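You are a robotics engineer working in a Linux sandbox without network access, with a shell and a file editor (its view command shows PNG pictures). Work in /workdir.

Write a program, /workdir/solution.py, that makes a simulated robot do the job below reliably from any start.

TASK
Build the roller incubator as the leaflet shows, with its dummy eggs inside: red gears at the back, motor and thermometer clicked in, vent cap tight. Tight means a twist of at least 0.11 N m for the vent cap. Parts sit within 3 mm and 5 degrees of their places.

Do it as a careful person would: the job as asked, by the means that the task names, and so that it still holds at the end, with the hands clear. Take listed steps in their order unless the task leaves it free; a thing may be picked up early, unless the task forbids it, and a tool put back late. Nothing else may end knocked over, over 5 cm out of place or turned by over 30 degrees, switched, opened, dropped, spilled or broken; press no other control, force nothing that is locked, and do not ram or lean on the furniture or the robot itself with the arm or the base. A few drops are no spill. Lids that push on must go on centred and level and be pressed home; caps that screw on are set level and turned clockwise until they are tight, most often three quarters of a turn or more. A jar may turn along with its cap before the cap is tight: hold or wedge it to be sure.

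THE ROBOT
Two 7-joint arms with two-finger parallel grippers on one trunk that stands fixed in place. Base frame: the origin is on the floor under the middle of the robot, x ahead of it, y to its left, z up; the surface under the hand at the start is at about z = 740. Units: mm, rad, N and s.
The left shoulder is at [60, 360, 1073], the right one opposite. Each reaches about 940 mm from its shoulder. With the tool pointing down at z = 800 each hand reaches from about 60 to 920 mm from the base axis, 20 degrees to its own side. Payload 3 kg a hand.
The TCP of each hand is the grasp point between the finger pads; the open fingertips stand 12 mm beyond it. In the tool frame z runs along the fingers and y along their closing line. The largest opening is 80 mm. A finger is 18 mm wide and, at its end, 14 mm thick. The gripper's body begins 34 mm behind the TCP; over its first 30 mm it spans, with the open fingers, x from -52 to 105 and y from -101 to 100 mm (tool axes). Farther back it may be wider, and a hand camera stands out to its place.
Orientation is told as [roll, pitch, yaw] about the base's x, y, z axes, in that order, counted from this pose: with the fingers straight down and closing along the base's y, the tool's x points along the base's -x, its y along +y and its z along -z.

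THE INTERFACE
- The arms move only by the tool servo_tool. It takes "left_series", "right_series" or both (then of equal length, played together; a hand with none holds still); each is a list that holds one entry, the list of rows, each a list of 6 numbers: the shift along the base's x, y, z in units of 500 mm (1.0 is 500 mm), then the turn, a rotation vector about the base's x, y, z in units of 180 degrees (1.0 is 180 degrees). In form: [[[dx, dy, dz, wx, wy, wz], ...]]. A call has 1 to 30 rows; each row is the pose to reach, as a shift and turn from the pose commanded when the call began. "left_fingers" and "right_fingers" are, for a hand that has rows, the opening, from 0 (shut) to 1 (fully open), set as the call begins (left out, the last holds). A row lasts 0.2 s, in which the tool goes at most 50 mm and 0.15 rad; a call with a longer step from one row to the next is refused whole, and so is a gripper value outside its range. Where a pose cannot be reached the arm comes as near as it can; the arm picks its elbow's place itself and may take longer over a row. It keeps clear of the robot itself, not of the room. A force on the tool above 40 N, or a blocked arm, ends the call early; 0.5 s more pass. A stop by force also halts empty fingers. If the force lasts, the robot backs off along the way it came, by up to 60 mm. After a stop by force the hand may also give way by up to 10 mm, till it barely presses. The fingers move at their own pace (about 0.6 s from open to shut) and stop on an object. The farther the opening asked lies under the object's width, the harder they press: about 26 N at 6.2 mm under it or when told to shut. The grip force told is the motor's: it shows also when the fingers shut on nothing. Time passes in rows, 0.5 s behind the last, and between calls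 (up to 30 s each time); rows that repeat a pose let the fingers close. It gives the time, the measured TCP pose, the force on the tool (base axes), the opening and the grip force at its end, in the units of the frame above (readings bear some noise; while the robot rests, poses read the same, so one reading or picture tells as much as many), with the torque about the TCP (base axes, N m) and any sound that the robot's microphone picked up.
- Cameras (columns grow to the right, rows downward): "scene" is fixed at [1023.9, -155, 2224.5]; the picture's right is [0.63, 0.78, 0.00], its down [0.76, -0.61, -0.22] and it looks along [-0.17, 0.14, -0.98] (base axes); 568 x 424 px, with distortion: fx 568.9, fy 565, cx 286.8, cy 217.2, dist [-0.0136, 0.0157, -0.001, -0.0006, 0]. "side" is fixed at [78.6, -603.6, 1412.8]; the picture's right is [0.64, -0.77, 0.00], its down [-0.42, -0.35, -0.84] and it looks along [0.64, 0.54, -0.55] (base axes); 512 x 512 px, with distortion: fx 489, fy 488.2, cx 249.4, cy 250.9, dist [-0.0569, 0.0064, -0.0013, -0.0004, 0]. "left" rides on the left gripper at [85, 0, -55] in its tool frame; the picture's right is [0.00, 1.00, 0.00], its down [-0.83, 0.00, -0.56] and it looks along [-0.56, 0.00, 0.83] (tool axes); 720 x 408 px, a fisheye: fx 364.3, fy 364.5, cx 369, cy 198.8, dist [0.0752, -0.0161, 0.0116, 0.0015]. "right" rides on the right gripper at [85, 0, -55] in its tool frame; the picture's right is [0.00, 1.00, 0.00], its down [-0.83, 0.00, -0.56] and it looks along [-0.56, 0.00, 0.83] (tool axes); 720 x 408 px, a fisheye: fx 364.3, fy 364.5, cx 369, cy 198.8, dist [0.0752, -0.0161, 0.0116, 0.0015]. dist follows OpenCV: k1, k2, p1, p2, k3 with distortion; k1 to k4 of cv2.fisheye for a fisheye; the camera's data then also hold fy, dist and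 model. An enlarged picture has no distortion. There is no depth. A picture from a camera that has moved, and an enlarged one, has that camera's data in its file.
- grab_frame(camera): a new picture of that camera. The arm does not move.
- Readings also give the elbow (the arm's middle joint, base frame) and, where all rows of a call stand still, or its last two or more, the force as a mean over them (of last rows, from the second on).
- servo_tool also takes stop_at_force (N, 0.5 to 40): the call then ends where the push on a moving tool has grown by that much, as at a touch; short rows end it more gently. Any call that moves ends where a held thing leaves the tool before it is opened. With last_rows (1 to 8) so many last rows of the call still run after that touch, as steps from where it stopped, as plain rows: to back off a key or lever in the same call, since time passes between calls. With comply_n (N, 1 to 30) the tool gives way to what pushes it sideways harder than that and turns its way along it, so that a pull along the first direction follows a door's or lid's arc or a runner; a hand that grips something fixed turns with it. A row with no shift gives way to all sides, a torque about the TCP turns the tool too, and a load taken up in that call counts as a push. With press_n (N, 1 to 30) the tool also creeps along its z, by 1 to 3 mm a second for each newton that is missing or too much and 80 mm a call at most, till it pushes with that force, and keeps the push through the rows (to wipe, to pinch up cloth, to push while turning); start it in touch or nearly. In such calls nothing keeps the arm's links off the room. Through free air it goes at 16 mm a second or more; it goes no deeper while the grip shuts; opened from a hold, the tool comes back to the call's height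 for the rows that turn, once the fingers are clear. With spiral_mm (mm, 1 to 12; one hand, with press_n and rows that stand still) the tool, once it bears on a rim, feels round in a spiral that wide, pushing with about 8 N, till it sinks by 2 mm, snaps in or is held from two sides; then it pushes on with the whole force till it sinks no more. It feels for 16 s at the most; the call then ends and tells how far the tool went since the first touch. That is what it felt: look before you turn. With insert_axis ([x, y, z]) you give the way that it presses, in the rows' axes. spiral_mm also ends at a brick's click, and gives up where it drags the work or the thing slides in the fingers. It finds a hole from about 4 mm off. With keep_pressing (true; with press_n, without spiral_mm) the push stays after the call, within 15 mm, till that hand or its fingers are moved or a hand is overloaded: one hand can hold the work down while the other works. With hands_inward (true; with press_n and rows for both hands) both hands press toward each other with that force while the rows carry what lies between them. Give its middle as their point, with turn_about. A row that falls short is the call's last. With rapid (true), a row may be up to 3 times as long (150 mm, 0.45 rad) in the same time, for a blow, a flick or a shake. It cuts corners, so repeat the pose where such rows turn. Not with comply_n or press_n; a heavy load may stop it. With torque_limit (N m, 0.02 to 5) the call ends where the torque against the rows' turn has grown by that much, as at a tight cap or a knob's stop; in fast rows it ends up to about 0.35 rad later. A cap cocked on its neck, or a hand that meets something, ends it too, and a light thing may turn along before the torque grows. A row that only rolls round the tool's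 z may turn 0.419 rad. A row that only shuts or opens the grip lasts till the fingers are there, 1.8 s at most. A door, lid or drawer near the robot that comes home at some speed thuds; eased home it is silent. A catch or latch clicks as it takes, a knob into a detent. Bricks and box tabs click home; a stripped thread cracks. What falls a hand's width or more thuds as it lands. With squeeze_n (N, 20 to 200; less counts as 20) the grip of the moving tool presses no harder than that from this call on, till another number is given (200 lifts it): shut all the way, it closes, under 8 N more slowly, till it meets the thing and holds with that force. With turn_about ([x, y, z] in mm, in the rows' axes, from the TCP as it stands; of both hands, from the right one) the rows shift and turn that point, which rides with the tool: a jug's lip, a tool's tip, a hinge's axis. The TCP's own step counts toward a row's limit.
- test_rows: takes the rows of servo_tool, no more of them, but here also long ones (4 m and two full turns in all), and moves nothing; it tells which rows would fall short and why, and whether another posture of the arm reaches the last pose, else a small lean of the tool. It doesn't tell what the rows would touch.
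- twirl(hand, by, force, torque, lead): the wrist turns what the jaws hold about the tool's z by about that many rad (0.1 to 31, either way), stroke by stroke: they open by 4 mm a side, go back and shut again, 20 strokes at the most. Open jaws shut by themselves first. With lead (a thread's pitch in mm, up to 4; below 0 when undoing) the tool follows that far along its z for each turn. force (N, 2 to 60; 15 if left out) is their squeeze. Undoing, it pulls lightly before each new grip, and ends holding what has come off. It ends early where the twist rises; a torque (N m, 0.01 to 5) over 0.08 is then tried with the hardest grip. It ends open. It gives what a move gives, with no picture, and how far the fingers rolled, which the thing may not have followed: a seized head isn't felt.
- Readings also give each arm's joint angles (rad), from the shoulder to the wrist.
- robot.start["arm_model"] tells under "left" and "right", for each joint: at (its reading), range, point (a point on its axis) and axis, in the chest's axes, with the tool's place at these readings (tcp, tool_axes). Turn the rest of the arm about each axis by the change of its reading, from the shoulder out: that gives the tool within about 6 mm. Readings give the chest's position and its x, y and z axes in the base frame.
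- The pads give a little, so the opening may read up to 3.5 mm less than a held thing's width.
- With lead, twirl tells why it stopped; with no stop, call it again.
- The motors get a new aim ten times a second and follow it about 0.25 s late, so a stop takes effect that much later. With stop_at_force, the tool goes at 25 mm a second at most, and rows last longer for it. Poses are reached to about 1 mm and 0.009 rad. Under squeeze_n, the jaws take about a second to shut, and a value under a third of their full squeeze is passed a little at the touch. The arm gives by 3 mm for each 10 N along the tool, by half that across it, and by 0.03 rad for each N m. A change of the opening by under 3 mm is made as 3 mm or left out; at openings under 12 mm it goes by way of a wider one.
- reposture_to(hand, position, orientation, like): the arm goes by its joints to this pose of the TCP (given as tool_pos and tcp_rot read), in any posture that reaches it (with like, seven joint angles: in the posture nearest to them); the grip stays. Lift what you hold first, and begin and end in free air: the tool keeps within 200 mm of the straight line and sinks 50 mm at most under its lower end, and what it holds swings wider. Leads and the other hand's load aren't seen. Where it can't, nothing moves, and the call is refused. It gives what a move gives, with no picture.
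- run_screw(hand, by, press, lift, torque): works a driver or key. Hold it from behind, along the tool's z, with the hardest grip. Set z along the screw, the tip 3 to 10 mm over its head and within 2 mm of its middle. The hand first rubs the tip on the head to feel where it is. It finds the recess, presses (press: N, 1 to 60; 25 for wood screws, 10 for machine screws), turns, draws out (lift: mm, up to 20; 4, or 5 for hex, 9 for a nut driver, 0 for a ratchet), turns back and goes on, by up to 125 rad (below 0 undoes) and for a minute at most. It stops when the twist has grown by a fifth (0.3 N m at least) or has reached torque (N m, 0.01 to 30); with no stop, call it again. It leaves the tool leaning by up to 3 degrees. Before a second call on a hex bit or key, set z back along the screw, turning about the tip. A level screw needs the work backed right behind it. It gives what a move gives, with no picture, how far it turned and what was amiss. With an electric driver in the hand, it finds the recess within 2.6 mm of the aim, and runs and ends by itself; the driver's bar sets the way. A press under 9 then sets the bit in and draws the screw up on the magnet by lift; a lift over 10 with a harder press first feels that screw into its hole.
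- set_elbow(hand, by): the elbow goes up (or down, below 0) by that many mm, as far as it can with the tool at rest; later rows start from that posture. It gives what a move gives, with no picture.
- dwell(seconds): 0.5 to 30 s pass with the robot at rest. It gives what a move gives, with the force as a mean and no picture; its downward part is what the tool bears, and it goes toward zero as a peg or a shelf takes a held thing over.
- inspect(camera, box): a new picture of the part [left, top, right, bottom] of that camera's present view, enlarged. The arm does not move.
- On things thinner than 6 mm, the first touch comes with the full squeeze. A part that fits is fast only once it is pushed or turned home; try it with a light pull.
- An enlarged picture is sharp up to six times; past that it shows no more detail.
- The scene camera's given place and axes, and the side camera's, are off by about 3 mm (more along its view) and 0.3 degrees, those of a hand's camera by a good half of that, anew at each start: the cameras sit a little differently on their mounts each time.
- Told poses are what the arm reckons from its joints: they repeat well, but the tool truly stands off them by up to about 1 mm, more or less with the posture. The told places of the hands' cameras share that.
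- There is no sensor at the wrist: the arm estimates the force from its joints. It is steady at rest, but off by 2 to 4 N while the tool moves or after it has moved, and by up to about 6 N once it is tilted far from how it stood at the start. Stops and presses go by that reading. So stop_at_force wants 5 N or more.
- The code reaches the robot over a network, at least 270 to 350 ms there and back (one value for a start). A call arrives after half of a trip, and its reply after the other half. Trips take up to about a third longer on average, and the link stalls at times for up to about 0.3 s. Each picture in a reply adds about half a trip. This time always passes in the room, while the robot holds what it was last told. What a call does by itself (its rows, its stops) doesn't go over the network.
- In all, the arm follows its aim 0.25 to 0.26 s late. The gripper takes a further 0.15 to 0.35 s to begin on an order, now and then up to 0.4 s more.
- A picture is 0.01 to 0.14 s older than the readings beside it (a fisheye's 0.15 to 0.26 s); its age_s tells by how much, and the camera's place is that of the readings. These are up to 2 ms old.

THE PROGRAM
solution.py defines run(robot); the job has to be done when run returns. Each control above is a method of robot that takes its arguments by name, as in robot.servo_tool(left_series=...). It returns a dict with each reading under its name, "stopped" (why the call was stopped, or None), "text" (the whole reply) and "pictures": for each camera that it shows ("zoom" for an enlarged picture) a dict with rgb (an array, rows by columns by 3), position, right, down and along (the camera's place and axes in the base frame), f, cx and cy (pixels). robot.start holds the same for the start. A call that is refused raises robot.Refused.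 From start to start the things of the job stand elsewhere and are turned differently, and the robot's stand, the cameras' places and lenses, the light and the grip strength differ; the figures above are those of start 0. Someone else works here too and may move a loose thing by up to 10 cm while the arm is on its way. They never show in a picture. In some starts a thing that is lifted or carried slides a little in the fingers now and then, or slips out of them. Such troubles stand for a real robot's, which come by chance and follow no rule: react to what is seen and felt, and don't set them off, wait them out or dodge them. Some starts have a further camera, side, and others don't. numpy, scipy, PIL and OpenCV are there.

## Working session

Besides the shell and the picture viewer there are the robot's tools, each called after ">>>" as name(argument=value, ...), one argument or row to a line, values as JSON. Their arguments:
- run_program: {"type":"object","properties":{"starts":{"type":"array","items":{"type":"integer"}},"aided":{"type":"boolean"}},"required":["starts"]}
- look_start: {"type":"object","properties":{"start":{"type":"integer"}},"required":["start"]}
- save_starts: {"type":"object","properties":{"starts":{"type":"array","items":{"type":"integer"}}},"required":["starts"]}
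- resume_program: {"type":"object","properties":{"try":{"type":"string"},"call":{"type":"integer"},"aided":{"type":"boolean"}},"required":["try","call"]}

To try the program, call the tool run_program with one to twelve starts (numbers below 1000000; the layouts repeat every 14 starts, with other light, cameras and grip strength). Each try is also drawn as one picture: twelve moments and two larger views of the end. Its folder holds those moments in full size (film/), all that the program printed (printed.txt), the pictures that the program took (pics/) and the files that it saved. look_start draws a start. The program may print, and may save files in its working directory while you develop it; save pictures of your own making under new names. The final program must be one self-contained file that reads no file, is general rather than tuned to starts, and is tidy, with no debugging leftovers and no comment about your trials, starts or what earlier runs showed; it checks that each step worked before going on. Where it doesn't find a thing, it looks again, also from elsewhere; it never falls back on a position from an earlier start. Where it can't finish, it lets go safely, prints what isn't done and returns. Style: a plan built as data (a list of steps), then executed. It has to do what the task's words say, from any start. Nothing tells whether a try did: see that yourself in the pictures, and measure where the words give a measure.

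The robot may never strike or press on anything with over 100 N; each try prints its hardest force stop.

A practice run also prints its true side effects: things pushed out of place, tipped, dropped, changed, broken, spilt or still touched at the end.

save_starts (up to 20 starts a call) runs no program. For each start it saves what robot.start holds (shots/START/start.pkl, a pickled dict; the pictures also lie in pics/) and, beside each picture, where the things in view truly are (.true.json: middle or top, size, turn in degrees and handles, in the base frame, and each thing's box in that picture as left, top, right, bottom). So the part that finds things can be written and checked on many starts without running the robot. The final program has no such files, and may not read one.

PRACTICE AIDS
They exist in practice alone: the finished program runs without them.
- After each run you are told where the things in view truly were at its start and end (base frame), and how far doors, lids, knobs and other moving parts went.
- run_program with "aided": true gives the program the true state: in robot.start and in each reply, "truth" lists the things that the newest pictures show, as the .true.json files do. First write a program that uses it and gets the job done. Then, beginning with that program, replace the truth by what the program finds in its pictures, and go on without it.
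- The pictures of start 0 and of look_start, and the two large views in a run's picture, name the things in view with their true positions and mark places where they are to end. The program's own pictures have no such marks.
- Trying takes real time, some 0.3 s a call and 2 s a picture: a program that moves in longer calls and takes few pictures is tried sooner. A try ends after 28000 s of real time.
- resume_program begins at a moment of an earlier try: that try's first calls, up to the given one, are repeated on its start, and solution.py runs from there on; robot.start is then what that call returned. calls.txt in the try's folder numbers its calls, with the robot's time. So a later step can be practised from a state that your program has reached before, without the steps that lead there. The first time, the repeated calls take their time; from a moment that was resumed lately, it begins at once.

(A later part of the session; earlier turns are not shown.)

View /tmp/s.png

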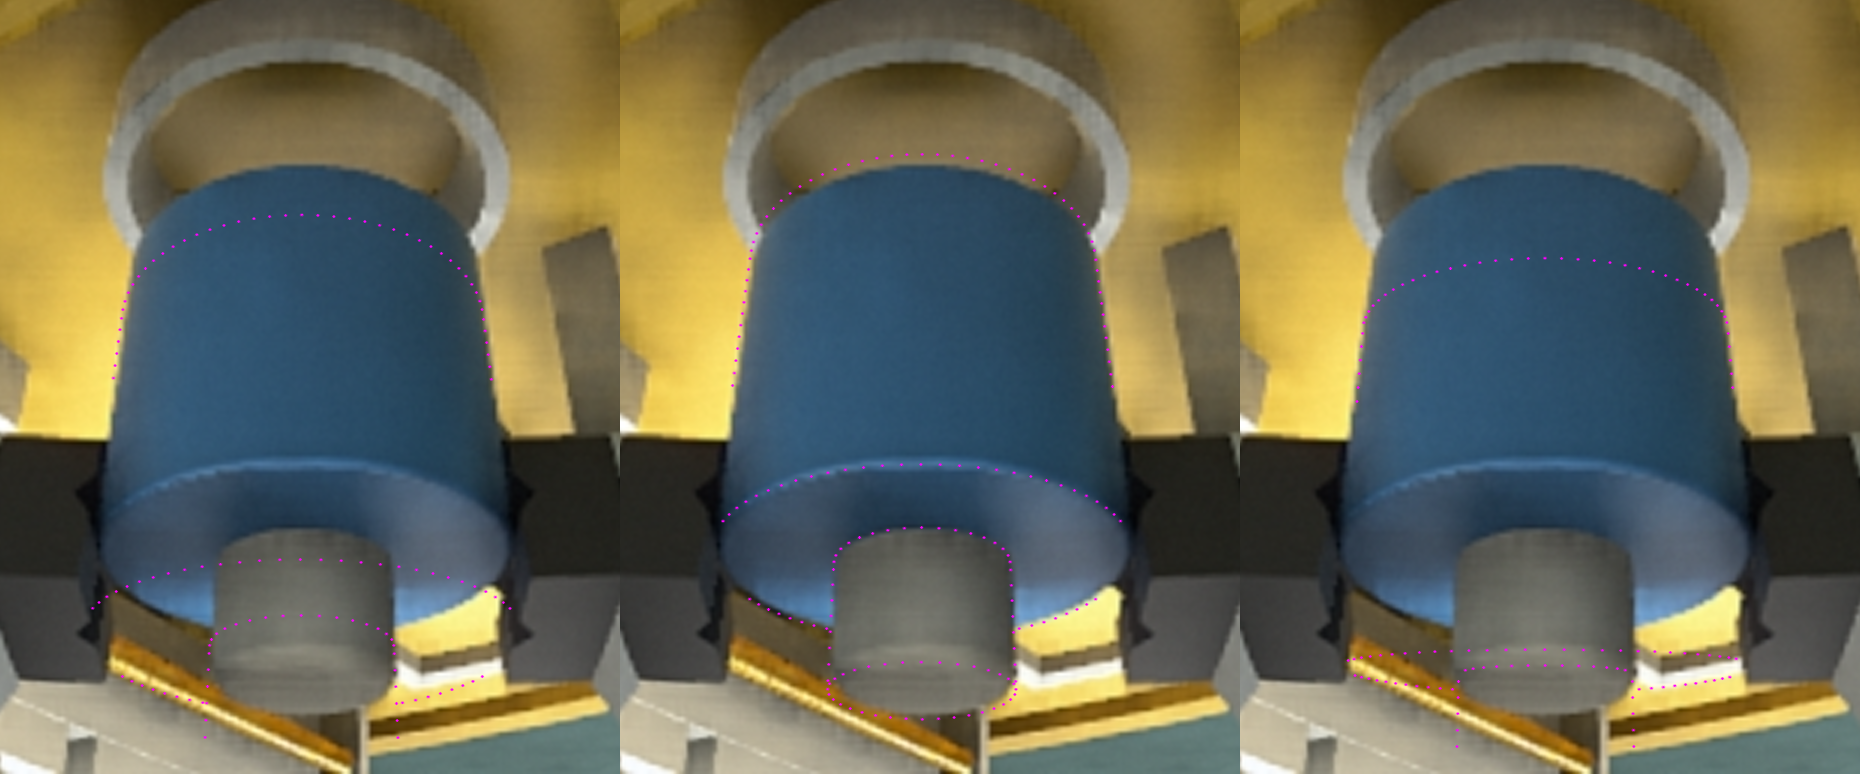

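```bash
cd /workdir; wc -l src/*.py dev/*.py; cat src/g_job.py
```

```text
  196 src/a_geom.py
  157 src/b_cam.py
  154 src/c_arm.py
  116 src/d_parts.py
  225 src/e_see.py
  198 src/f_plan.py
  368 src/g_job.py
   34 dev/camlib.py
   18 dev/dry.py
   47 dev/head.py
   39 dev/kin.py
   66 dev/measure.py
   10 dev/sheet.py
    8 dev/show.py
    5 dev/sub.py
   30 dev/t_drag.py
   26 dev/t_survey.py
   87 dev/tr.py
   48 dev/wrap.py
 1832 total


# ---------------------------------------------------------------- moving about and looking

HOVER = 70.0
SURE = 0.62
SEARCH_LOW, SEARCH_HIGH = np.array([520, -680]), np.array([1080, 780])
LANDMARKS = Kind("base", [Solid(s.kind, "clear" if s.colour in ("yellow", "brass") else s.colour, s.frame, s.half, s.bore)
                          for s in BASE.solids])


def note(*what):
    print(*what)


def raised(tool, by):
    """The tool drawn up, straight as far as the fingers' closing line allows."""
    return shifted(tool, unit(Z - tool[:3, 1] * tool[2, 1]) * by)


class Bench:
    """The robot, and what it knows of the things on the table."""

    def __init__(self, robot):
        self.robot, self.readings = robot, dict(robot.start)
        self.arms = [Arm(robot, self.readings, name) for name in ("left", "right")]
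        self.things, self.ground = [], np.full(MAP_HIGH - MAP_LOW, TABLE + 120, np.float32)

    def of(self, kind):
        return [thing for thing in self.things if thing.kind is kind]

    def bodies(self, *without):
        return [thing.body for thing in self.things if thing not in without]

    def relief(self, *without):
        return Relief(self.ground, [thing for thing in self.things if thing not in without])

    def park(self, arm):
        place = tool_pose((480, arm.side * 400, 1100))
        if not arm.at(place):
            self.glide(arm, place)

    def travel(self, arm, target, load=None, opening=None):
        """Park the other arm, and take this one to the target."""
        for other in self.arms:
            if other is not arm:
                self.park(other)
        self.glide(arm, target, load, opening)

    def glide(self, arm, target, load=None, opening=None):
        """Go up, over all that is in the way, and down to the target; load is a held thing."""
        start, relief = arm.T, self.relief(load)
        points = np.vstack([HAND, finger_points(0, 40)])
        lowest = TABLE + min(165, 60 + gap(start, target)[0] / 2)
        if load:
            points, lowest = np.vstack([points, apply(load.held, skin(load.kind, 8))]), TABLE
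        ways = []
        for pull in (0, 60, 120, 180):
            corners = [start, *[shifted(T, -X * pull) for T in (start, target) if pull], target]
            flat = [shifted(T, -Z * T[2, 3]) for T in corners]
            path = np.array([flat[0]] + [T for A, B in zip(flat, flat[1:]) for T in arm.between(A, B, 20)])
            height = max(18 - relief.clearance(path, points, 14).min(), lowest)
            missed = np.isinf(arm.postures(pose(Z * height) @ path)[0]).sum()
            ways.append((height + pull / 2 + 30 * missed, [shifted(T, Z * max(height - T[2, 3], 0)) for T in corners]))
        arm.go(*min(ways, key=lambda way: way[0])[1], target, opening=opening)

    def look(self, arm):
        picture = Picture(self.robot.grab_frame(camera=arm.name)["pictures"][arm.name], [(finger_shadow(arm.width), arm.T)])
        picture.tool, picture.arm = arm.T, arm
        picture.T = arm.camera(picture, arm.mount)
        return picture

    def view(self, arm, point, side, distance):
        """A picture of the point, from this far off and this many degrees to the side."""
        heading, relief = math.atan2(*(point - arm.shoulder)[1::-1]), self.relief()
        for far in distance + np.arange(0, 240, 30):
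            for pitch in (5, 15, -5, -15, -25):
                T = tool_pose((0, 0, 0), heading + side * DEG, pitch * DEG)
                T[:3, 3] = point - apply(T, CAMERA_AT + CAMERA_ALONG * far)
                if np.isfinite(relief.effort(arm, shifted(T, -Z * 15)[None])[0]) and arm.reaches(T) \
                        and relief.clearance(T[None], finger_points(0, 40), 14)[0] > 20:
                    self.travel(arm, T, opening=OPEN)
                    return [self.look(arm)]
        return []

    def close_views(self, point, sides=(-40, 40), distance=170):
        arm = min(self.arms, key=lambda arm: np.linalg.norm(point - arm.shoulder))
        return [picture for side in sides for picture in self.view(arm, point, side, distance)]

    def overview(self):
        """Pictures of the whole table from above."""
        pictures = []
        for arm in self.arms:
            for x, y, opening in ((690, 430, OPEN), (660, 200, 0)):
                self.travel(arm, tool_pose((x, arm.side * y, 1080), 0, 10 * DEG), opening=opening)
                pictures.append(self.look(arm))
        return pictures

    def search(self, pictures, kind, without=(), near=None, count=8):
        """Sightings of a kind of thing, all over the table or near a point."""
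        low, high = (SEARCH_LOW, SEARCH_HIGH) if near is None else (near[:2] - 130, near[:2] + 130)
        bare = Relief(self.ground, [])
        return sightings(pictures, kind, low, high, self.bodies(*without), lambda T: bare.above(middle(kind, T), 45) > -20, count)

    def survey(self):
        """Find the base, gauge the cameras on it, then find everything else."""
        pictures = self.overview()
        found = sightings(pictures, BASE, SEARCH_LOW, SEARCH_HIGH, count=2)
        if not found or found[0].score < 0.4:
            raise Trouble("the incubator's base is not to be seen")
        centre = apply(found[0].T, Z * 50)
        for arm in self.arms[::-1]:
            pictures += [p for side, far in ((-55, 300), (0, 220), (55, 300)) for p in self.view(arm, centre, side, far)]
        base = calibrate(self.arms, pictures, found[0].T)
        note("base", round(base.score, 2), base.T[:3, 3])
        self.things = [Thing(BASE, base.T)]
        self.ground = ground_map(pictures, self.things)
        doubtful = []
        for kind in (COVER, RACK, CRADLE, PAN, POT, CAP, BAR, BAR, MOTOR, STAND, THERMOMETER):
            found = self.search(pictures, loaded(kind) if kind in (RACK, CRADLE) else kind)
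            note(kind.name, [(round(s.score, 2), s.T[:2, 3].round()) for s in found[:2]])
            thing = Thing(kind, found[0].T if found else base.T)
            self.things.append(thing)
            if not found or found[0].score < SURE:
                doubtful.append((thing, [s.T for s in found[:3]]))
            for part, seat in kind.seats if kind is not STAND else ():
                turns = [thing.T @ seat @ turn for turn in HALF_TURN]
                fits = [refine(best_views(pictures, part, T), part, T, SEATED, self.bodies(), coarse=1.5) for T in turns]
                self.things.append(Thing(part, max(fits, key=lambda s: s.score).T))
        self.ground = ground_map(pictures, self.things)
        for thing, leads in doubtful:
            self.find(thing, leads)

    def find(self, thing, leads=None):
        """Look closely where the thing was believed to be, then wherever else the whole table hints at it."""
        def all_leads():
            yield from leads or [thing.T]
            for _ in range(2):
                yield from [s.T for s in self.search(self.overview(), thing.kind, [thing])[:3] if s.score > 0.3]

        kind, others = thing.kind, self.bodies(thing)
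        for lead in all_leads():
            pictures = self.close_views(middle(kind, lead))
            found = self.search(pictures, kind, [thing], middle(kind, lead)) + [refine(pictures, kind, lead, ON_TABLE, others)]
            found = distinct(kind, found, 4)
            if found[0].score < 0.75:
                askew = [refine(pictures, kind, shifted(s.T, Z * up), ANYHOW, others, coarse=4) for s in found for up in (0, 5)]
                found += [Sighting(s.score - 0.04, s.T) for s in askew]
            best = max(found, key=lambda s: s.score)
            note("find", kind.name, round(best.score, 2), best.T[:3, 3], best.T[:3, 2])
            if best.score > SURE:
                thing.T = best.T
                return
        raise Trouble(f"the {kind.name} is not to be found")

    def still_there(self, arm, thing):
        """Take the thing's place afresh from this hand's camera; False if it is not where it was believed."""
        before = thing.T
        seen = refine([self.look(arm)], thing.kind, before, ON_TABLE, self.bodies(thing))
        far, turn = difference(thing.kind, seen.T, before)
        note("  sees", thing.kind.name, round(seen.score, 2), seen.T[:3, 3] - before[:3, 3], round(turn / DEG, 1))
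        if seen.score < 0.55:
            self.find(thing)
            return False
        thing.T = seen.T
        return far < 4 and (turn < 4 * DEG or thing.kind is EGG)


# ---------------------------------------------------------------- handling

NUDGES = [np.array((x, y, 0.0)) for x, y in ((0, 0), (0, 0), (1.2, 0), (-1.2, 0), (0, 1.5), (0, -1.5), (2.2, 0), (-2.2, 0))]


class Handler(Bench):
    def pick(self, thing, hop):
        """Grip the thing and lift it clear; False if the plan has to be made anew."""
        arm, grip = hop.arm, hop.grip
        self.travel(arm, shifted(raised(thing.T @ hop.pick @ grip.T, 25), Z * (HOVER - 25)), opening=OPEN)
        if not self.still_there(arm, thing):
            return False
        tool = thing.T @ hop.pick @ grip.T
        arm.fingers(grip.width + 2 * hop.pick_play)
        arm.move(raised(tool, 25))
        stopped = arm.move(tool, stop_at_force=7)["stopped"]
        note("  down", stopped, arm.T[:3, 3] - tool[:3, 3], arm.reading("force"))
        if not stopped:
            arm.fingers(0)
            note("  grip", arm.width, grip.width, arm.reading("grasp_force"), arm.reading("force"))
        if stopped or not -4.5 < arm.width - grip.width < 1.5:
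            self.let_go(arm, grip.width + 2 * hop.pick_play)
            self.find(thing)
            return False
        thing.held = inv(grip.T)
        arm.move(shifted(arm.T, Z * 25), pace=12)
        note("  lifted", arm.width, arm.reading("force"))
        return True

    def let_go(self, arm, opening):
        arm.fingers(opening)
        arm.move(raised(arm.T, 25), pace=12)
        arm.move(shifted(arm.T, Z * (HOVER - 25)))

    def in_hand(self, picture, thing):
        """See how the thing sits in the fingers."""
        T, kind, others = picture.tool @ thing.held, thing.kind, self.bodies(thing)
        tight = refine([picture], kind, T, (0.1, 0.05, 0.1, 0.001, 0.004, 0.001), others, picture.tool, 2)
        loose = refine([picture], kind, T, (2, 0.3, 2, 0.005, 0.1, 0.005), others, picture.tool, 5)
        for s in (tight, loose):
            D = inv(picture.tool) @ s.T @ inv(thing.held)
            note("  in hand", round(s.score, 2), D[:3, 3], rotvec(D) / DEG)
        seen = loose if loose.score > tight.score + 0.04 else tight
        thing.held, thing.T = inv(picture.tool) @ seen.T, seen.T

    def put(self, thing, hop, site, step):
        arm = hop.arm
        entry = step.entry if site else 2
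        self.travel(arm, shifted(hop.put @ inv(thing.held), Z * (entry + 20)), thing)
        for nudge in NUDGES:
            picture = self.look(arm)
            self.in_hand(picture, thing)
            target = hop.put
            if site:
                kind = LANDMARKS if site.kind is BASE else site.kind
                seen = refine([picture], kind, site.T, (0.5, 0.5, 0.1, 1e-4, 1e-4, 0.001), self.bodies(site), coarse=2)
                note("  site", round(seen.score, 2), seen.T[:3, 3] - site.T[:3, 3], rotvec(seen.T @ inv(site.T)) / DEG)
                target = shifted(seen.T @ inv(site.T) @ target, nudge)
            tool = target @ inv(thing.held)
            arm.move(shifted(tool, Z * (entry + 4)))
            stopped = arm.move(shifted(tool, -Z * 3), stop_at_force=6)["stopped"]
            note("  set", bool(stopped), arm.T[:3, 3] - tool[:3, 3], arm.reading("force"), arm.width)
            if arm.T[2, 3] - tool[2, 3] < 2 + (step.short if site else 0):
                break
            arm.move(shifted(tool, Z * (entry + 20)))
        else:
            raise Trouble(f"the {thing.kind.name} won't go in")
        if site and step.finish:
            step.finish(self, arm, thing)
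        self.let_go(arm, hop.grip.width + 2 * hop.put_play)
        arm.fingers(OPEN)
        seen = refine([self.look(arm)], thing.kind, target, (2, 2, 0.3, 0.02, 0.02, 0.05), self.bodies(thing))
        note("  left", round(seen.score, 2), seen.T[:3, 3] - target[:3, 3], rotvec(seen.T @ inv(target)) / DEG)
        thing.T = hop.put
        if not site:
            self.still_there(arm, thing)

    def push(self, arm, force):
        """Press straight down with about this force, allowing for how the arm gives."""
        along = arm.T[:3, 2]
        return arm.move(shifted(arm.T, 0.15 * force * (along * -along[2] - Z) - Z * 8), stop_at_force=force)

    def click(self, arm, thing):
        note("  push", self.push(arm, 28)["text"])
        note("  pull", arm.move(shifted(arm.T, Z * 2), stop_at_force=5)["text"])

    def screw(self, arm, thing):
        for _ in range(2):
            note("  twirl", arm.call("twirl", hand=arm.name, by=9, force=20, torque=0.16, lead=3)["text"])

    def slide(self, thing, drag):
        arm, before = drag.arm, thing.T
        self.travel(arm, shifted(drag.tool, Z * HOVER), opening=OPEN)
        if not self.still_there(arm, thing):
            return
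        tool = shifted(drag.tool, middle(thing.kind, thing.T) - middle(thing.kind, before))
        arm.fingers(0)
        arm.move(shifted(tool, Z * 10))
        arm.move(shifted(tool, -Z * 4), stop_at_force=6)
        pressed = shifted(arm.T, -Z * 2)
        note("  touch", arm.T[:3, 3] - tool[:3, 3], arm.reading("force"))
        arm.move(pressed, shifted(pressed, drag.way), pace=8)
        note("  slid", drag.way, arm.reading("force"))
        self.let_go(arm, 0)
        arm.fingers(OPEN)
        thing.T = shifted(thing.T, drag.way)
        self.still_there(arm, thing)

    def next_move(self, things, goal, straight):
        """The cheapest thing to take toward the goal, with its first hop, or failing that a drag."""
        reliefs = {thing: self.relief(thing) for thing in things}
        planners = (lambda t, r: r.route(self.arms, t.kind, t.T, [goal], (), straight),
                    lambda t, r: r.route(self.arms, t.kind, t.T, [goal], r.stations(self.arms, t.kind), straight),
                    lambda t, r: None if r.can_hold(self.arms, t.kind, t.T) else r.drag(self.arms, t.kind, t.T))
        for planner, bearable in zip(planners, (10, np.inf, np.inf)):
            moves = [(thing, planner(thing, relief)) for thing, relief in reliefs.items()]
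            moves = [(thing, move) for thing, move in moves if move and move.cost < bearable]
            if moves:
                return min(moves, key=lambda pair: pair[1].cost)
        raise Trouble(f"there is no way to bring the {things[0].kind.name}")

    def goal(self, step):
        site = self.of(step.on)[0]
        return site, (site.T if site.done or step.on is BASE else self.things[0].T @ pose(Z * 40)) @ pose(step.at)

    def fit(self, step):
        """Bring one part to its place."""
        site, goal = self.goal(step)
        for _ in range(14):
            thing, move = self.next_move([t for t in self.of(step.kind) if not t.done], goal, step.kind is CAP)
            note(step.kind.name, describe(thing, move))
            if isinstance(move, Drag):
                self.slide(thing, move)
            elif self.pick(thing, move):
                self.put(thing, move, site if move.last else None, step)
                if move.last:
                    thing.done = True
                    return
        raise Trouble(f"the {step.kind.name} did not get to its place")

    def fetch_early(self, plan):
        """Move aside those parts that the growing incubator would shut in."""
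        for kind in dict.fromkeys(step.kind for step in plan):
            last = max(i for i, step in enumerate(plan) if step.kind is kind)
            built = [Thing(step.kind, self.goal(step)[1]) for step in plan[:last]]
            for thing in self.of(kind):
                gone = {step.kind for step in plan[:last + 1]}
                later = Relief(self.ground, built + [t for t in self.things if t.kind not in gone])
                for _ in range(5):
                    if later.can_hold(self.arms, kind, thing.T):
                        break
                    now = self.relief(thing)
                    places = [T for T in now.stations(self.arms, kind) if T[2, :3] @ thing.T[2, :3] > 0.9]
                    places = [T for T, cost in zip(places, later.holds(self.arms, kind, places)[0]) if cost.min() < 2] if places else []
                    move = now.route(self.arms, kind, thing.T, places) if places else None
                    move = move or (not now.can_hold(self.arms, kind, thing.T) and now.drag(self.arms, kind, thing.T))
                    if not move:
                        break
                    note("early", kind.name, describe(thing, move))
                    if isinstance(move, Drag):
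                        self.slide(thing, move)
                    elif self.pick(thing, move):
                        self.put(thing, move, None, None)


def describe(thing, move):
    def lean(T):
        return round(math.copysign(math.acos(min(1, -T[2, 2])), -T[2, 0]) / DEG)
    if isinstance(move, Drag):
        return f"DRAG {move.arm.name[0]}{lean(move.tool)} {move.way[:2].round()}"
    return f"{move.arm.name[0]}{lean(thing.T @ move.pick @ move.grip.T)}>{lean(move.put @ move.grip.T)} w{move.grip.width}" \
        f" [{move.cost:.0f}]" + ("" if move.last else f" via {move.put[:2, 3].round()}")


# ---------------------------------------------------------------- the job

# Each step: the part, what it goes on, where (mm, in that thing's frame), how deep it slides in,
# how much of that is left to `finish`, and how it is made fast.
Step = namedtuple("Step", "kind on at entry short finish", defaults=(0, None))
PLAN = [
    Step(POT, BASE, (-45, -92, 40), 10),
    Step(PAN, BASE, (-8, 26, 40), 6),
    Step(MOTOR, BASE, (45, -92, 40), 12, 6, Handler.click),
    *[Step(ROLLER, BASE, (0, y, 78), 13) for y in SLOTS],
    *[Step(BAR, BASE, (x, 26, 85), 9) for x in (68, -68)],
    *[Step(EGG, BASE, (x, y, 99.8), 4) for x, y in ((24.3, 26), (-30.5, 70), (-30.5, -18))],
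    Step(COVER, BASE, (0, 0, 40), 10),
    Step(THERMOMETER, COVER, (0, -92, 98), 28, 12, Handler.click),
    Step(CAP, COVER, (0, 92, 91), 10, 7, Handler.screw),
]


def run(robot):
    handler = Handler(robot)
    handler.survey()
    handler.fetch_early(PLAN)
    for step in PLAN:
        handler.fit(step)
    for arm in handler.arms:
        handler.park(arm)
```

```bash
cd /workdir; cat src/a_*.py src/b_*.py src/c_*.py
```

```text
import math
from collections import namedtuple

import cv2
import numpy as np
from scipy.spatial.transform import Rotation

X, Y, Z = np.eye(3)
DEG = math.pi / 180


# ---------------------------------------------------------------- poses (4 x 4 matrices, mm)

def unit(v):
    return v / (np.linalg.norm(v, axis=-1, keepdims=True) + 1e-12)


def dot(a, b):
    return (a * b).sum(-1)


def pose(at=(0, 0, 0), turn=(0, 0, 0)):
    """The pose with this origin and this rotation vector or matrix."""
    T = np.eye(4)
    turn = np.asarray(turn, float)
    T[:3, :3] = turn if turn.ndim == 2 else cv2.Rodrigues(turn)[0]
    T[:3, 3] = at
    return T


def inv(T):
    return np.linalg.inv(T)


def apply(T, points):
    return np.asarray(points, float) @ T[:3, :3].T + T[:3, 3]


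def shifted(T, by):
    return pose(by) @ T


def rotvec(R):
    return Rotation.from_matrix(R[:3, :3]).as_rotvec()


def turned(T, turn, about=None):
    """T turned about a point (its own origin by default) in the base's axes."""
    about = T[:3, 3] if about is None else np.asarray(about, float)
    return pose(about, turn) @ pose(-about) @ T


def gap(A, B):
    """Distance (mm) and angle (rad) between two poses."""
    return np.linalg.norm(A[:3, 3] - B[:3, 3]), np.linalg.norm(rotvec(A @ inv(B)))


def swing(a, b):
    """The shortest rotation vector that takes direction a to direction b."""
    n = np.cross(a, b)
    return unit(n) * math.atan2(np.linalg.norm(n), a @ b)


# ---------------------------------------------------------------- solids and shapes

class Solid:
    """A box, a tube along its own z, or an ellipsoid."""

    def __init__(self, kind, colour, frame, half, bore=0.0):
        self.kind, self.colour, self.bore = kind, colour, bore
        self.frame, self.back = frame, inv(frame)
        self.half = np.array(half, float)

    def distance(self, points):
        p, h = apply(self.back, points), self.half
        if self.kind == "ball":
            return (np.linalg.norm(p / h, axis=-1) - 1) * h.min()
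        if self.kind == "box":
            q = np.abs(p) - h
        else:
            r = np.hypot(p[..., 0], p[..., 1])
            side = np.maximum(r - h[0], self.bore - r) if self.bore else r - h[0]
            q = np.stack([side, np.abs(p[..., 2]) - h[2]], -1)
        return np.linalg.norm(np.maximum(q, 0), axis=-1) + np.minimum(q.max(-1), 0)

    def cast(self, eye, rays):
        """Depth (inf for a miss) and surface normal for each ray."""
        o, d, h = apply(self.back, eye), rays @ self.frame[:3, :3] + 1e-12, self.half
        lo, hi = (-np.sign(d) * h - o) / d, (np.sign(d) * h - o) / d

        def quadric(scale):
            a, b = dot(d * scale, d * scale), dot(o * scale, d * scale)
            disc = b * b - a * (dot(o * scale, o * scale) - 1)
            root = np.sqrt(np.maximum(disc, 0))
            return np.where(disc > 0, (-b - root) / a, np.inf), np.where(disc > 0, (root - b) / a, -np.inf)

        if self.kind == "box":
            near, far, normal = lo.max(1), hi.min(1), np.eye(3)[lo.argmax(1)]
        else:
            scale = 1 / h if self.kind == "ball" else np.array([1, 1, 0]) / h[0]
            near, far = quadric(scale)
            cap = (lo[:, 2] > near) & (self.kind == "tube")
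            near, far = np.maximum(near, lo[:, 2]), np.minimum(far, hi[:, 2])
            if self.bore:
                a, b = quadric(np.array([1, 1, 0]) / self.bore)
                hollow = (a < near) & (near < b)
                near, cap = np.where(hollow, b, near), cap & ~hollow
            normal = np.where(cap[:, None], Z, unit((o + d * np.minimum(near, 1e4)[:, None]) * scale ** 2))
        return np.where((near < far) & (near > 0), near, np.inf), normal @ self.frame[:3, :3].T

    def edges(self, eye, step):
        """Points and tangents along the creases and along the outline as seen from the eye."""
        o, h, out = apply(self.back, eye), self.half, []

        def line(mid, axis, half):
            n = max(1, round(2 * half / step))
            out.append((mid + np.outer((np.arange(n) + 0.5) / n * 2 - 1, axis * half), np.tile(axis, (n, 1))))

        def ring(mid, a, b):
            n = max(8, round(2 * math.pi * np.linalg.norm(a) / step))
            t = np.arange(n)[:, None] * 2 * math.pi / n
            out.append((mid + a * np.cos(t) + b * np.sin(t), unit(b * np.cos(t) - a * np.sin(t))))

        if self.kind == "box":
            for k in range(3):
                for signs in ((0, 1, 1), (0, 1, -1), (0, -1, 1), (0, -1, -1)):
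                    line(np.roll(signs, k) * h, np.eye(3)[k], h[k])
        elif self.kind == "tube":
            for r in (h[0], self.bore)[:1 + (self.bore > 0)]:
                for end in (-h[2], h[2]):
                    ring(Z * end, X * r, Y * r)
            spread = math.acos(min(1, h[0] / (math.hypot(*o[:2]) + 1e-9)))
            for a in math.atan2(o[1], o[0]) + np.array([-spread, spread]):
                line(np.array([math.cos(a), math.sin(a), 0]) * (h[0] + 0.01), Z, h[2])
        else:
            e = o / h
            a = unit(np.cross(e, [0.3, 0.5, 0.8])) * math.sqrt(max(1.002 - 1 / (e @ e), 0))
            ring(e / (e @ e) * h, a * h, np.cross(unit(e), a) * h)
        return apply(self.frame, np.vstack([p for p, _ in out])), np.vstack([t for _, t in out]) @ self.frame[:3, :3].T

    def skin(self, step):
        """Points spread over the outer surface."""
        h = self.half
        axes = [np.linspace(-1, 1, int(2 * v / step) + 2) for v in h]
        p = np.stack(np.meshgrid(*axes), -1).reshape(-1, 3)
        p = p[np.abs(p).max(1) > 0.999]
        if self.kind == "ball":
            p = unit(p)
        elif self.kind == "tube":
            p[:, :2] = unit(p[:, :2]) * np.abs(p[:, :2]).max(1, keepdims=True)
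        return apply(self.frame, p * h)


def span(value):
    """Middle and half length of (low, high), or of a length centred on zero."""
    return (0.0, value / 2) if np.isscalar(value) else ((value[0] + value[1]) / 2, abs(value[1] - value[0]) / 2)


def box(colour, x, y, z):
    mid, half = zip(span(x), span(y), span(z))
    return Solid("box", colour, pose(mid), half)


def tube(colour, across, along, at=(0, 0, 0), bore=0.0, axis=Z):
    mid, half = span(along)
    frame = pose(at + axis * mid, swing(Z, axis))
    return Solid("tube", colour, frame, (across / 2, across / 2, half), bore / 2)


def fence(colour, x, y, z, wall):
    """Four walls round the inner rectangle x by y."""
    (mx, hx), (my, hy) = span(x), span(y)
    walls = []
    for s in (-1, 1):
        walls.append(box(colour, (mx + s * hx, mx + s * (hx + wall)), (my - hy - wall, my + hy + wall), z))
        walls.append(box(colour, (mx - hx, mx + hx), (my + s * hy, my + s * (hy + wall)), z))
    return walls


def cast(bodies, eye, rays):
    """Depth, normal and colour name of what each ray meets first; bodies are (solids, pose)."""
    depth, normal = np.full(len(rays), np.inf), np.zeros((len(rays), 3))
    colour = np.full(len(rays), "", dtype="U8")
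    for solids, T in bodies:
        o, d = apply(inv(T), eye), rays @ T[:3, :3]
        for solid in solids:
            to = solid.frame[:3, 3] - o
            near = np.flatnonzero(to @ to - (d @ to) ** 2 < solid.half @ solid.half)
            if len(near):
                t, n = solid.cast(o, d[near])
                first = t < depth[near]
                hit = near[first]
                depth[hit], normal[hit], colour[hit] = t[first], n[first] @ T[:3, :3].T, solid.colour
    mirrors_table = rays[:, 2] - 2 * dot(rays, normal) * normal[:, 2] < 0.3
    colour[mirrors_table & (colour == "steel")] = "mirror"
    return depth, normal, colour


# ---------------------------------------------------------------- pictures

# Colours against the table top: log(red / green) and log(blue / green) with their spreads, and the
# range of log(brightness).
COLOURS = {
    "table": (0.0, 0.15, 0.0, 0.11, -1.4, 0.3), "clear": (0.17, 0.1, 0.0, 0.08, -0.4, 0.45),
    "white": (0.3, 0.11, -0.05, 0.18, 0.1, 9), "grey": (0.26, 0.1, 0.035, 0.07, -0.9, 0.1),
    "black": (0.26, 0.13, 0.0, 0.14, -9, -0.15), "steel": (0.3, 0.13, 0.0, 0.1, -0.3, 9),
    "egg": (0.18, 0.14, -0.03, 0.07, 0.15, 9), "blue": (-0.15, 0.22, 0.28, 0.13, -9, 9),
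    "green": (-0.25, 0.25, -0.34, 0.15, -9, 9), "red": (1.0, 0.35, -0.08, 0.2, -9, 9),
    "yellow": (0.45, 0.25, -0.8, 0.4, -9, 9), "brass": (0.6, 0.35, -0.9, 0.6, -9, 9)}


def likeness(colour, tint):
    """How much these tints look like the colour, from 0 to 1."""
    red, red_spread, blue, blue_spread, dark, bright = COLOURS[colour]
    off = ((tint[..., 0] - red) / red_spread) ** 2 + ((tint[..., 1] - blue) / blue_spread) ** 2
    off += (np.maximum(np.maximum(dark - tint[..., 2], tint[..., 2] - bright), 0) / 0.12) ** 2
    return 1 / (1 + (off / 2) ** 2)


class Picture:
    """One picture with its camera's model; T is the camera's pose (x right, y down, z along)."""

    def __init__(self, data, hides=()):
        self.rgb = np.ascontiguousarray(data["rgb"])
        u, _, v = np.linalg.svd(np.array([data["right"], data["down"], data["along"]], float).T)
        self.T = self.told = pose(data["position"], u @ v)
        self.focal = np.array([data["f"], data.get("fy", data["f"])], float)
        self.centre = np.array([data["cx"], data["cy"]], float)
        self.model, self.dist = data.get("model"), np.array(data.get("dist", [0.0] * 5), float)
        self.smooth = cv2.GaussianBlur(self.rgb.astype(np.float32), (0, 0), 1.0)
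        self.hides, self.clear = list(hides), 1 - self.covered(hides)
        log = np.log(cv2.GaussianBlur(self.rgb.astype(np.float32), (0, 0), 0.6) + 8)
        tint = np.stack([log[..., 0] - log[..., 1], log[..., 2] - log[..., 1], log[..., 1]], -1)
        teal = (tint[..., 0] < -0.17) & (np.abs(tint[..., 1]) < 0.14) & (tint[..., 2] > 4.1)
        self.tint = tint - (np.median(tint[teal], 0) if teal.mean() > 0.04 else np.float32([-0.31, 0.0, 4.9]))

    @property
    def eye(self):
        return self.T[:3, 3]

    def project(self, points, T=None):
        q = apply(inv(self.T if T is None else T), points)
        p, k = q[..., :2] / np.maximum(q[..., 2:], 1e-3), self.dist
        r2 = dot(p, p)[..., None]
        if self.model == "fisheye":
            t = np.arctan(np.sqrt(r2) + 1e-9)
            p = p / (np.sqrt(r2) + 1e-9) * t * np.polyval([*k[3::-1], 1], t * t)
        elif self.model:
            r2 = np.minimum(r2, 1.5)
            p = p * (np.polyval([k[4], k[1], k[0], 1], r2) + 2 * (p @ k[[3, 2]])[..., None]) + r2 * k[[3, 2]]
        return p * self.focal + self.centre

    def covered(self, bodies):
        """A mask of the pixels in which these bodies lie."""
        mask = np.zeros(self.rgb.shape[:2], np.uint8)
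        for solids, T in bodies:
            for solid in solids:
                points = apply(T, solid.skin(6 + solid.half.max() / 6))
                ahead = points[unit(points - self.eye) @ self.T[:3, 2] > 0.2]
                if len(ahead) and solid.colour != "clear":
                    cv2.fillConvexPoly(mask, cv2.convexHull(np.clip(self.project(ahead), -2000, 2000).astype(np.int32)), 1)
        return mask

    def inside(self, uv, margin=2):
        return ((uv > margin) & (uv < np.array(self.rgb.shape[1::-1]) - 1 - margin)).all(-1)

    def sample(self, uv, image=None):
        flat = uv.reshape(-1, uv.shape[-2], 2).astype(np.float32)
        got = cv2.remap(self.smooth if image is None else image, flat, None, cv2.INTER_LINEAR,
                        borderMode=cv2.BORDER_REPLICATE)
        return got.reshape(*uv.shape[:-1], -1)

    def shows(self, uv):
        """Which of these pixels lie in the picture and clear of the fingers."""
        return self.inside(uv) & (self.sample(uv, self.clear)[..., 0] > 0)


Outline = namedtuple("Outline", "points tangents sides")


def outline(picture, solids, T, step, others=()):
    """The edges of a shape that this picture should show, in the shape's own frame."""
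    eye, bodies = picture.eye, [(solids, T), *others, *picture.hides]
    found = [s.edges(apply(inv(T), eye), step) for s in solids if s.colour not in ("clear", "hidden")]
    points, tangents = np.vstack([p for p, _ in found]), np.vstack([t for _, t in found])
    world = apply(T, points)
    keep = picture.inside(picture.project(world), 6)
    keep[keep] = cast(bodies, eye, unit(world[keep] - eye))[0] > np.linalg.norm(world[keep] - eye, axis=1) - 0.3
    points, tangents, world = points[keep], tangents[keep], world[keep]
    across = np.cross(unit(world - eye), tangents @ T[:3, :3].T)
    (d1, n1, c1), (d2, n2, c2) = [cast(bodies, eye, unit(world + unit(across) * s - eye)) for s in (-0.4, 0.4)]
    step_in_depth = np.abs(np.minimum(d1, 1e5) - np.minimum(d2, 1e5)) > 4
    real = ((c1 != c2) | (np.abs(dot(n1, n2)) < 0.8) | step_in_depth) & (np.linalg.norm(across, axis=1) > 0.3)
    real &= (c1 != "hidden") & (c2 != "hidden")
    return Outline(points[real], tangents[real], np.stack([c1, c2], 1)[real])


def edge_normals(picture, edges, T, camera=None):
    """Pixels of the edge points, and image normals that point from their first side to their second."""
    uv = picture.project(apply(T, edges.points), camera)
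    along = unit(picture.project(apply(T, edges.points + edges.tangents * 0.1), camera) - uv)
    return uv, np.stack([-along[:, 1], along[:, 0]], 1)


def edge_response(picture, uv, normal, reach):
    """Offsets along the normals, and how strong an edge peaks at each of them."""
    offsets = np.arange(-reach - 2, reach + 3, dtype=float)
    line = uv[:, None] + normal[:, None] * offsets[:, None]
    side = normal[:, None, ::-1] * [1, -1]
    profile = sum(picture.sample(line + side * k) for k in (-3, -1.5, 0, 1.5, 3)) / 5
    g = np.linalg.norm(profile[:, 2:] - profile[:, :-2], axis=-1) / (profile[:, 1:-1].mean(-1) + 50)
    a, b, c = g[:, :-2], g[:, 1:-1], g[:, 2:]
    peak = (b > a) & (b >= c)
    fine = np.where(peak, 0.5 * (a - c) / np.minimum(a - 2 * b + c, -1e-9), 0)
    return offsets[2:-2] + fine, peak * b ** 2 / (b ** 2 + 0.12 ** 2)


def fit_edges(pictures, solids, model, sigma, widths, step=3.0, others=()):
    """Fit parameters x, so that the shape's edges fall on the pictures' edges.

    model(x, picture) gives the poses of the shape and of the camera; sigma is the prior spread of x,
    widths the search widths (mm), from coarse to fine. Returns x and the share of edges that match.
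    """
    x, sigma, share = np.zeros(len(sigma)), np.array(sigma, float), 0.0
    for width in widths:
        rows = []
        for picture in pictures:
            T, picture.T = model(x, picture)
            edges = outline(picture, solids, T, step, others)
            if len(edges.points) < 5:
                continue
            uv, normal = edge_normals(picture, edges, T)
            scale = picture.focal[0] / np.linalg.norm(apply(T, edges.points) - picture.eye, axis=1)
            spread = np.maximum(width * scale, 0.8)[:, None]
            offsets, strength = edge_response(picture, uv, normal, int(min(3 * spread.max(), 70)) + 1)
            slopes = []
            for nudge in np.diag(sigma) * 0.01:
                moved, camera = model(x + nudge, picture)
                slopes.append(dot(picture.project(apply(moved, edges.points), camera) - uv, normal) * 100)
            rows.append((np.array(slopes).T, offsets, strength, spread))
        move = np.zeros(len(x))
        for _ in range(8):
            lhs, rhs, matched = np.eye(len(x)), -x / sigma, [[0.0]]
            for slopes, offsets, strength, spread in rows:
                w = strength * np.exp(-0.5 * ((offsets - (slopes @ move)[:, None]) / spread) ** 2)
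                total = w.sum(1)
                weight = total / (total + 0.15) / spread[:, 0] ** 2
                lhs += slopes.T @ (slopes * weight[:, None])
                rhs += slopes.T @ (weight * dot(w, offsets) / (total + 1e-9))
                matched.append(total / (total + 0.15))
            move, share = np.linalg.solve(lhs, rhs), float(np.concatenate(matched).mean())
        x = x + move * sigma
    return x, share


# ---------------------------------------------------------------- the arms

DOWN = np.diag([-1.0, 1.0, -1.0])
UPPER_ARM, FOREARM, CRANK, WRIST_OFFSET, HAND_LENGTH = 316.0, 384.0, 82.5, 88.0, 207.0
LONGEST_STRETCH = 712.0
CAMERA_AT, CAMERA_ALONG = np.array([85.0, 0.0, -55.0]), unit(np.array([-0.56, 0.0, 0.83]))
OPEN = 80.0


class Trouble(Exception):
    """Something did not go as planned."""


def tool_pose(at, yaw=0.0, pitch=0.0):
    """The tool pointing down, pitched about its closing line (below 0: away from the camera), then yawed."""
    return pose(at, Z * yaw) @ pose(turn=Y * pitch) @ pose(turn=DOWN)


def angle(a, b, about):
    return np.arctan2(dot(np.cross(a, b), about), dot(a, b))


class Arm:
    def __init__(self, robot, readings, name):
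        self.robot, self.readings, self.name = robot, readings, name
        model = readings["arm_model"][name]
        self.shoulder = np.add(model["point"][0], readings["chest position"])
        self.side, self.sense = np.sign(model["point"][0][1]), np.sign(model["axis"][0][2])
        self.limits = np.array(model["range"], float)
        self.mount = np.zeros(6)

    def reading(self, what):
        return np.array(self.readings[f"{self.name}_{what}"], float)

    @property
    def T(self):
        return pose(self.reading("tool_pos"), Rotation.from_euler("xyz", self.reading("tcp_rot")).as_matrix() @ DOWN)

    @property
    def width(self):
        return float(self.reading("width"))

    def call(self, control, **arguments):
        reply = getattr(self.robot, control)(**arguments)
        self.readings.update(reply)
        return reply

    def postures(self, poses):
        """For each tool pose: a cost (inf if out of reach), the elbow-up joint angles, the elbow and the wrist."""
        x, y, z, at = [poses[:, None, :3, i] for i in range(4)]
        q7 = self.limits[6].mean() + np.linspace(-math.pi, math.pi, 30, endpoint=False)
        u = y * np.sin(self.sense * q7)[:, None] - x * np.cos(q7)[:, None]
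        wrist = at - HAND_LENGTH * z - WRIST_OFFSET * u
        v, d = unit(wrist - self.shoulder), np.linalg.norm(wrist - self.shoulder, axis=-1)
        a, b = math.hypot(UPPER_ARM, CRANK), math.hypot(FOREARM, CRANK)
        bend_a, bend_b = math.atan2(CRANK, UPPER_ARM), math.atan2(CRANK, FOREARM)
        q4 = np.arccos(np.clip((d * d - a * a - b * b) / (2 * a * b), -1, 1)) + bend_a + bend_b
        rise = np.arccos(np.clip((d * d + b * b - a * a) / (2 * d * b), -1, 1)) + bend_b
        cosine = np.cos(rise) / (np.hypot(dot(v, z), dot(v, u)) + 1e-9)
        q6 = np.arctan2(dot(v, u), dot(v, z)) - np.arccos(np.clip(cosine, -1, 1))
        fore = z * np.cos(q6)[..., None] + u * np.sin(q6)[..., None]
        hinge = unit(np.cross(v, fore))
        crank = np.cross(fore, hinge)
        elbow = wrist - FOREARM * fore - CRANK * crank
        upper = fore * np.cos(q4)[..., None] + crank * np.sin(q4)[..., None]
        ahead = np.where(upper[..., 0] < 0, -1, 1)
        q1 = np.arctan2(upper[..., 1] * ahead, upper[..., 0] * ahead)
        q2 = np.arccos(np.clip(upper[..., 2], -1, 1)) * ahead
        q3 = angle(np.stack([-np.sin(q1), np.cos(q1), 0 * q1], -1), hinge, upper)
        q5 = angle(hinge, np.cross(u, z), fore)
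        q = np.stack([self.sense * q1, q2, self.sense * q3, q4, self.sense * q5, q6, q7 + 0 * q1], -1)
        swivel = np.abs(angle(unit(np.cross(Z, v)), hinge, v))
        awkward = swivel + 0.2 * np.abs(q5) + 100 * ((np.abs(cosine) > 1) | (d > LONGEST_STRETCH))
        best = np.arange(len(poses)), awkward.argmin(1)
        room = np.minimum(q[best] - self.limits[:, 0], self.limits[:, 1] - q[best]).min(1)
        cost = np.maximum(d[best] - 680, 0) / 30 + 2 * np.maximum(0.7 - room, 0)
        return np.where((awkward[best] < 1.3) & (room > 0.2), cost, np.inf), q[best], elbow[best], wrist[best]

    def reaches(self, T):
        return bool(np.isfinite(self.postures(T[None])[0][0]))

    def lean_and_yaw(self, T):
        """The tool's lean as a rotation vector, and its yaw counted so as to stay within the last joint's range."""
        lean = swing(-Z, T[:3, 2])
        upright = pose(turn=-lean)[:3, :3] @ T[:3, :3] @ DOWN
        out = T[:3, 3] - HAND_LENGTH * T[:3, 2] - self.shoulder
        middle = math.atan2(out[1], out[0]) - self.sense * self.limits[6].mean()
        return lean, middle + math.remainder(math.atan2(upright[1, 0], upright[0, 0]) - middle, 2 * math.pi)

    def between(self, A, B, pace=45.0):
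        """The poses of the rows that lead from A to B."""
        (lean_a, yaw_a), (lean_b, yaw_b) = self.lean_and_yaw(A), self.lean_and_yaw(B)
        if gap(A, B)[1] < 0.3:
            yaw_b = yaw_a + math.remainder(yaw_b - yaw_a, 2 * math.pi)
        way, turn = B[:3, 3] - A[:3, 3], math.hypot(np.linalg.norm(lean_b - lean_a), 1.2 * (yaw_b - yaw_a))
        n = int(max(np.linalg.norm(way) / pace, turn / 0.12)) + 1
        return [pose(A[:3, 3] + way * f, lean_a + (lean_b - lean_a) * f) @ tool_pose((0, 0, 0), yaw_a + (yaw_b - yaw_a) * f)
                for f in np.arange(1, n + 1) / n]

    def series(self, poses):
        now = self.T
        rows = [[*(T[:3, 3] - now[:3, 3]) / 500, *rotvec(T @ inv(now)) / math.pi] for T in poses]
        return {f"{self.name}_series": [np.round(rows, 6).tolist()]}

    def play(self, poses, opening=None, **options):
        if opening is not None:
            options[f"{self.name}_fingers"] = float(np.clip(opening / OPEN, 0, 1))
        return self.call("servo_tool", **self.series(poses), **options)

    def move(self, *targets, pace=45.0, opening=None, **options):
        """Go in straight lines through the targets; returns the last reply."""
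        corners = [self.T, *targets]
        poses = [T for A, B in zip(corners, targets) for T in [*self.between(A, B, pace), B, B]][:-2]
        while True:
            rows, poses = poses[:22], poses[22:]
            reply = self.play(rows + rows[-1:], opening, **options)
            if not poses or reply["stopped"] or gap(self.T, rows[-1])[0] > 4 or gap(self.T, rows[-1])[1] > 0.025:
                return reply

    def go(self, *targets, opening=None):
        """Move through free air and make sure of arriving, by another posture if need be."""
        target = targets[-1]
        reply = self.move(*targets, opening=opening)
        if reply["stopped"]:
            raise Trouble(f"the {self.name} arm was stopped: {reply['stopped']}")
        if not self.at(target):
            self.reposture(pose(np.maximum(target[:3, 3], [0, -1e3, self.T[2, 3]]), target[:3, :3]))
            self.move(target)
        if not self.at(target):
            raise Trouble(f"the {self.name} arm falls short")

    def at(self, T):
        far, turn = gap(self.T, T)
        return far < 4 and turn < 2 * DEG

    def reposture(self, T):
        try:
            self.call("reposture_to", hand=self.name, position=T[:3, 3].tolist(),
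                      orientation=Rotation.from_matrix(T[:3, :3] @ DOWN).as_euler("xyz").tolist(),
                      like=self.postures(T[None])[1][0].tolist())
        except self.robot.Refused as refusal:
            raise Trouble(f"the {self.name} arm can't change its posture: {refusal}")

    def fingers(self, opening):
        """Set the opening; returns the width that the fingers come to."""
        self.play([self.T], opening)
        return self.width

    def camera(self, picture, mount):
        """Where the camera of a picture truly stands, given the error of its mount."""
        at = picture.tool @ pose(CAMERA_AT)
        return at @ pose(mount[:3], mount[3:]) @ inv(at) @ picture.told
```

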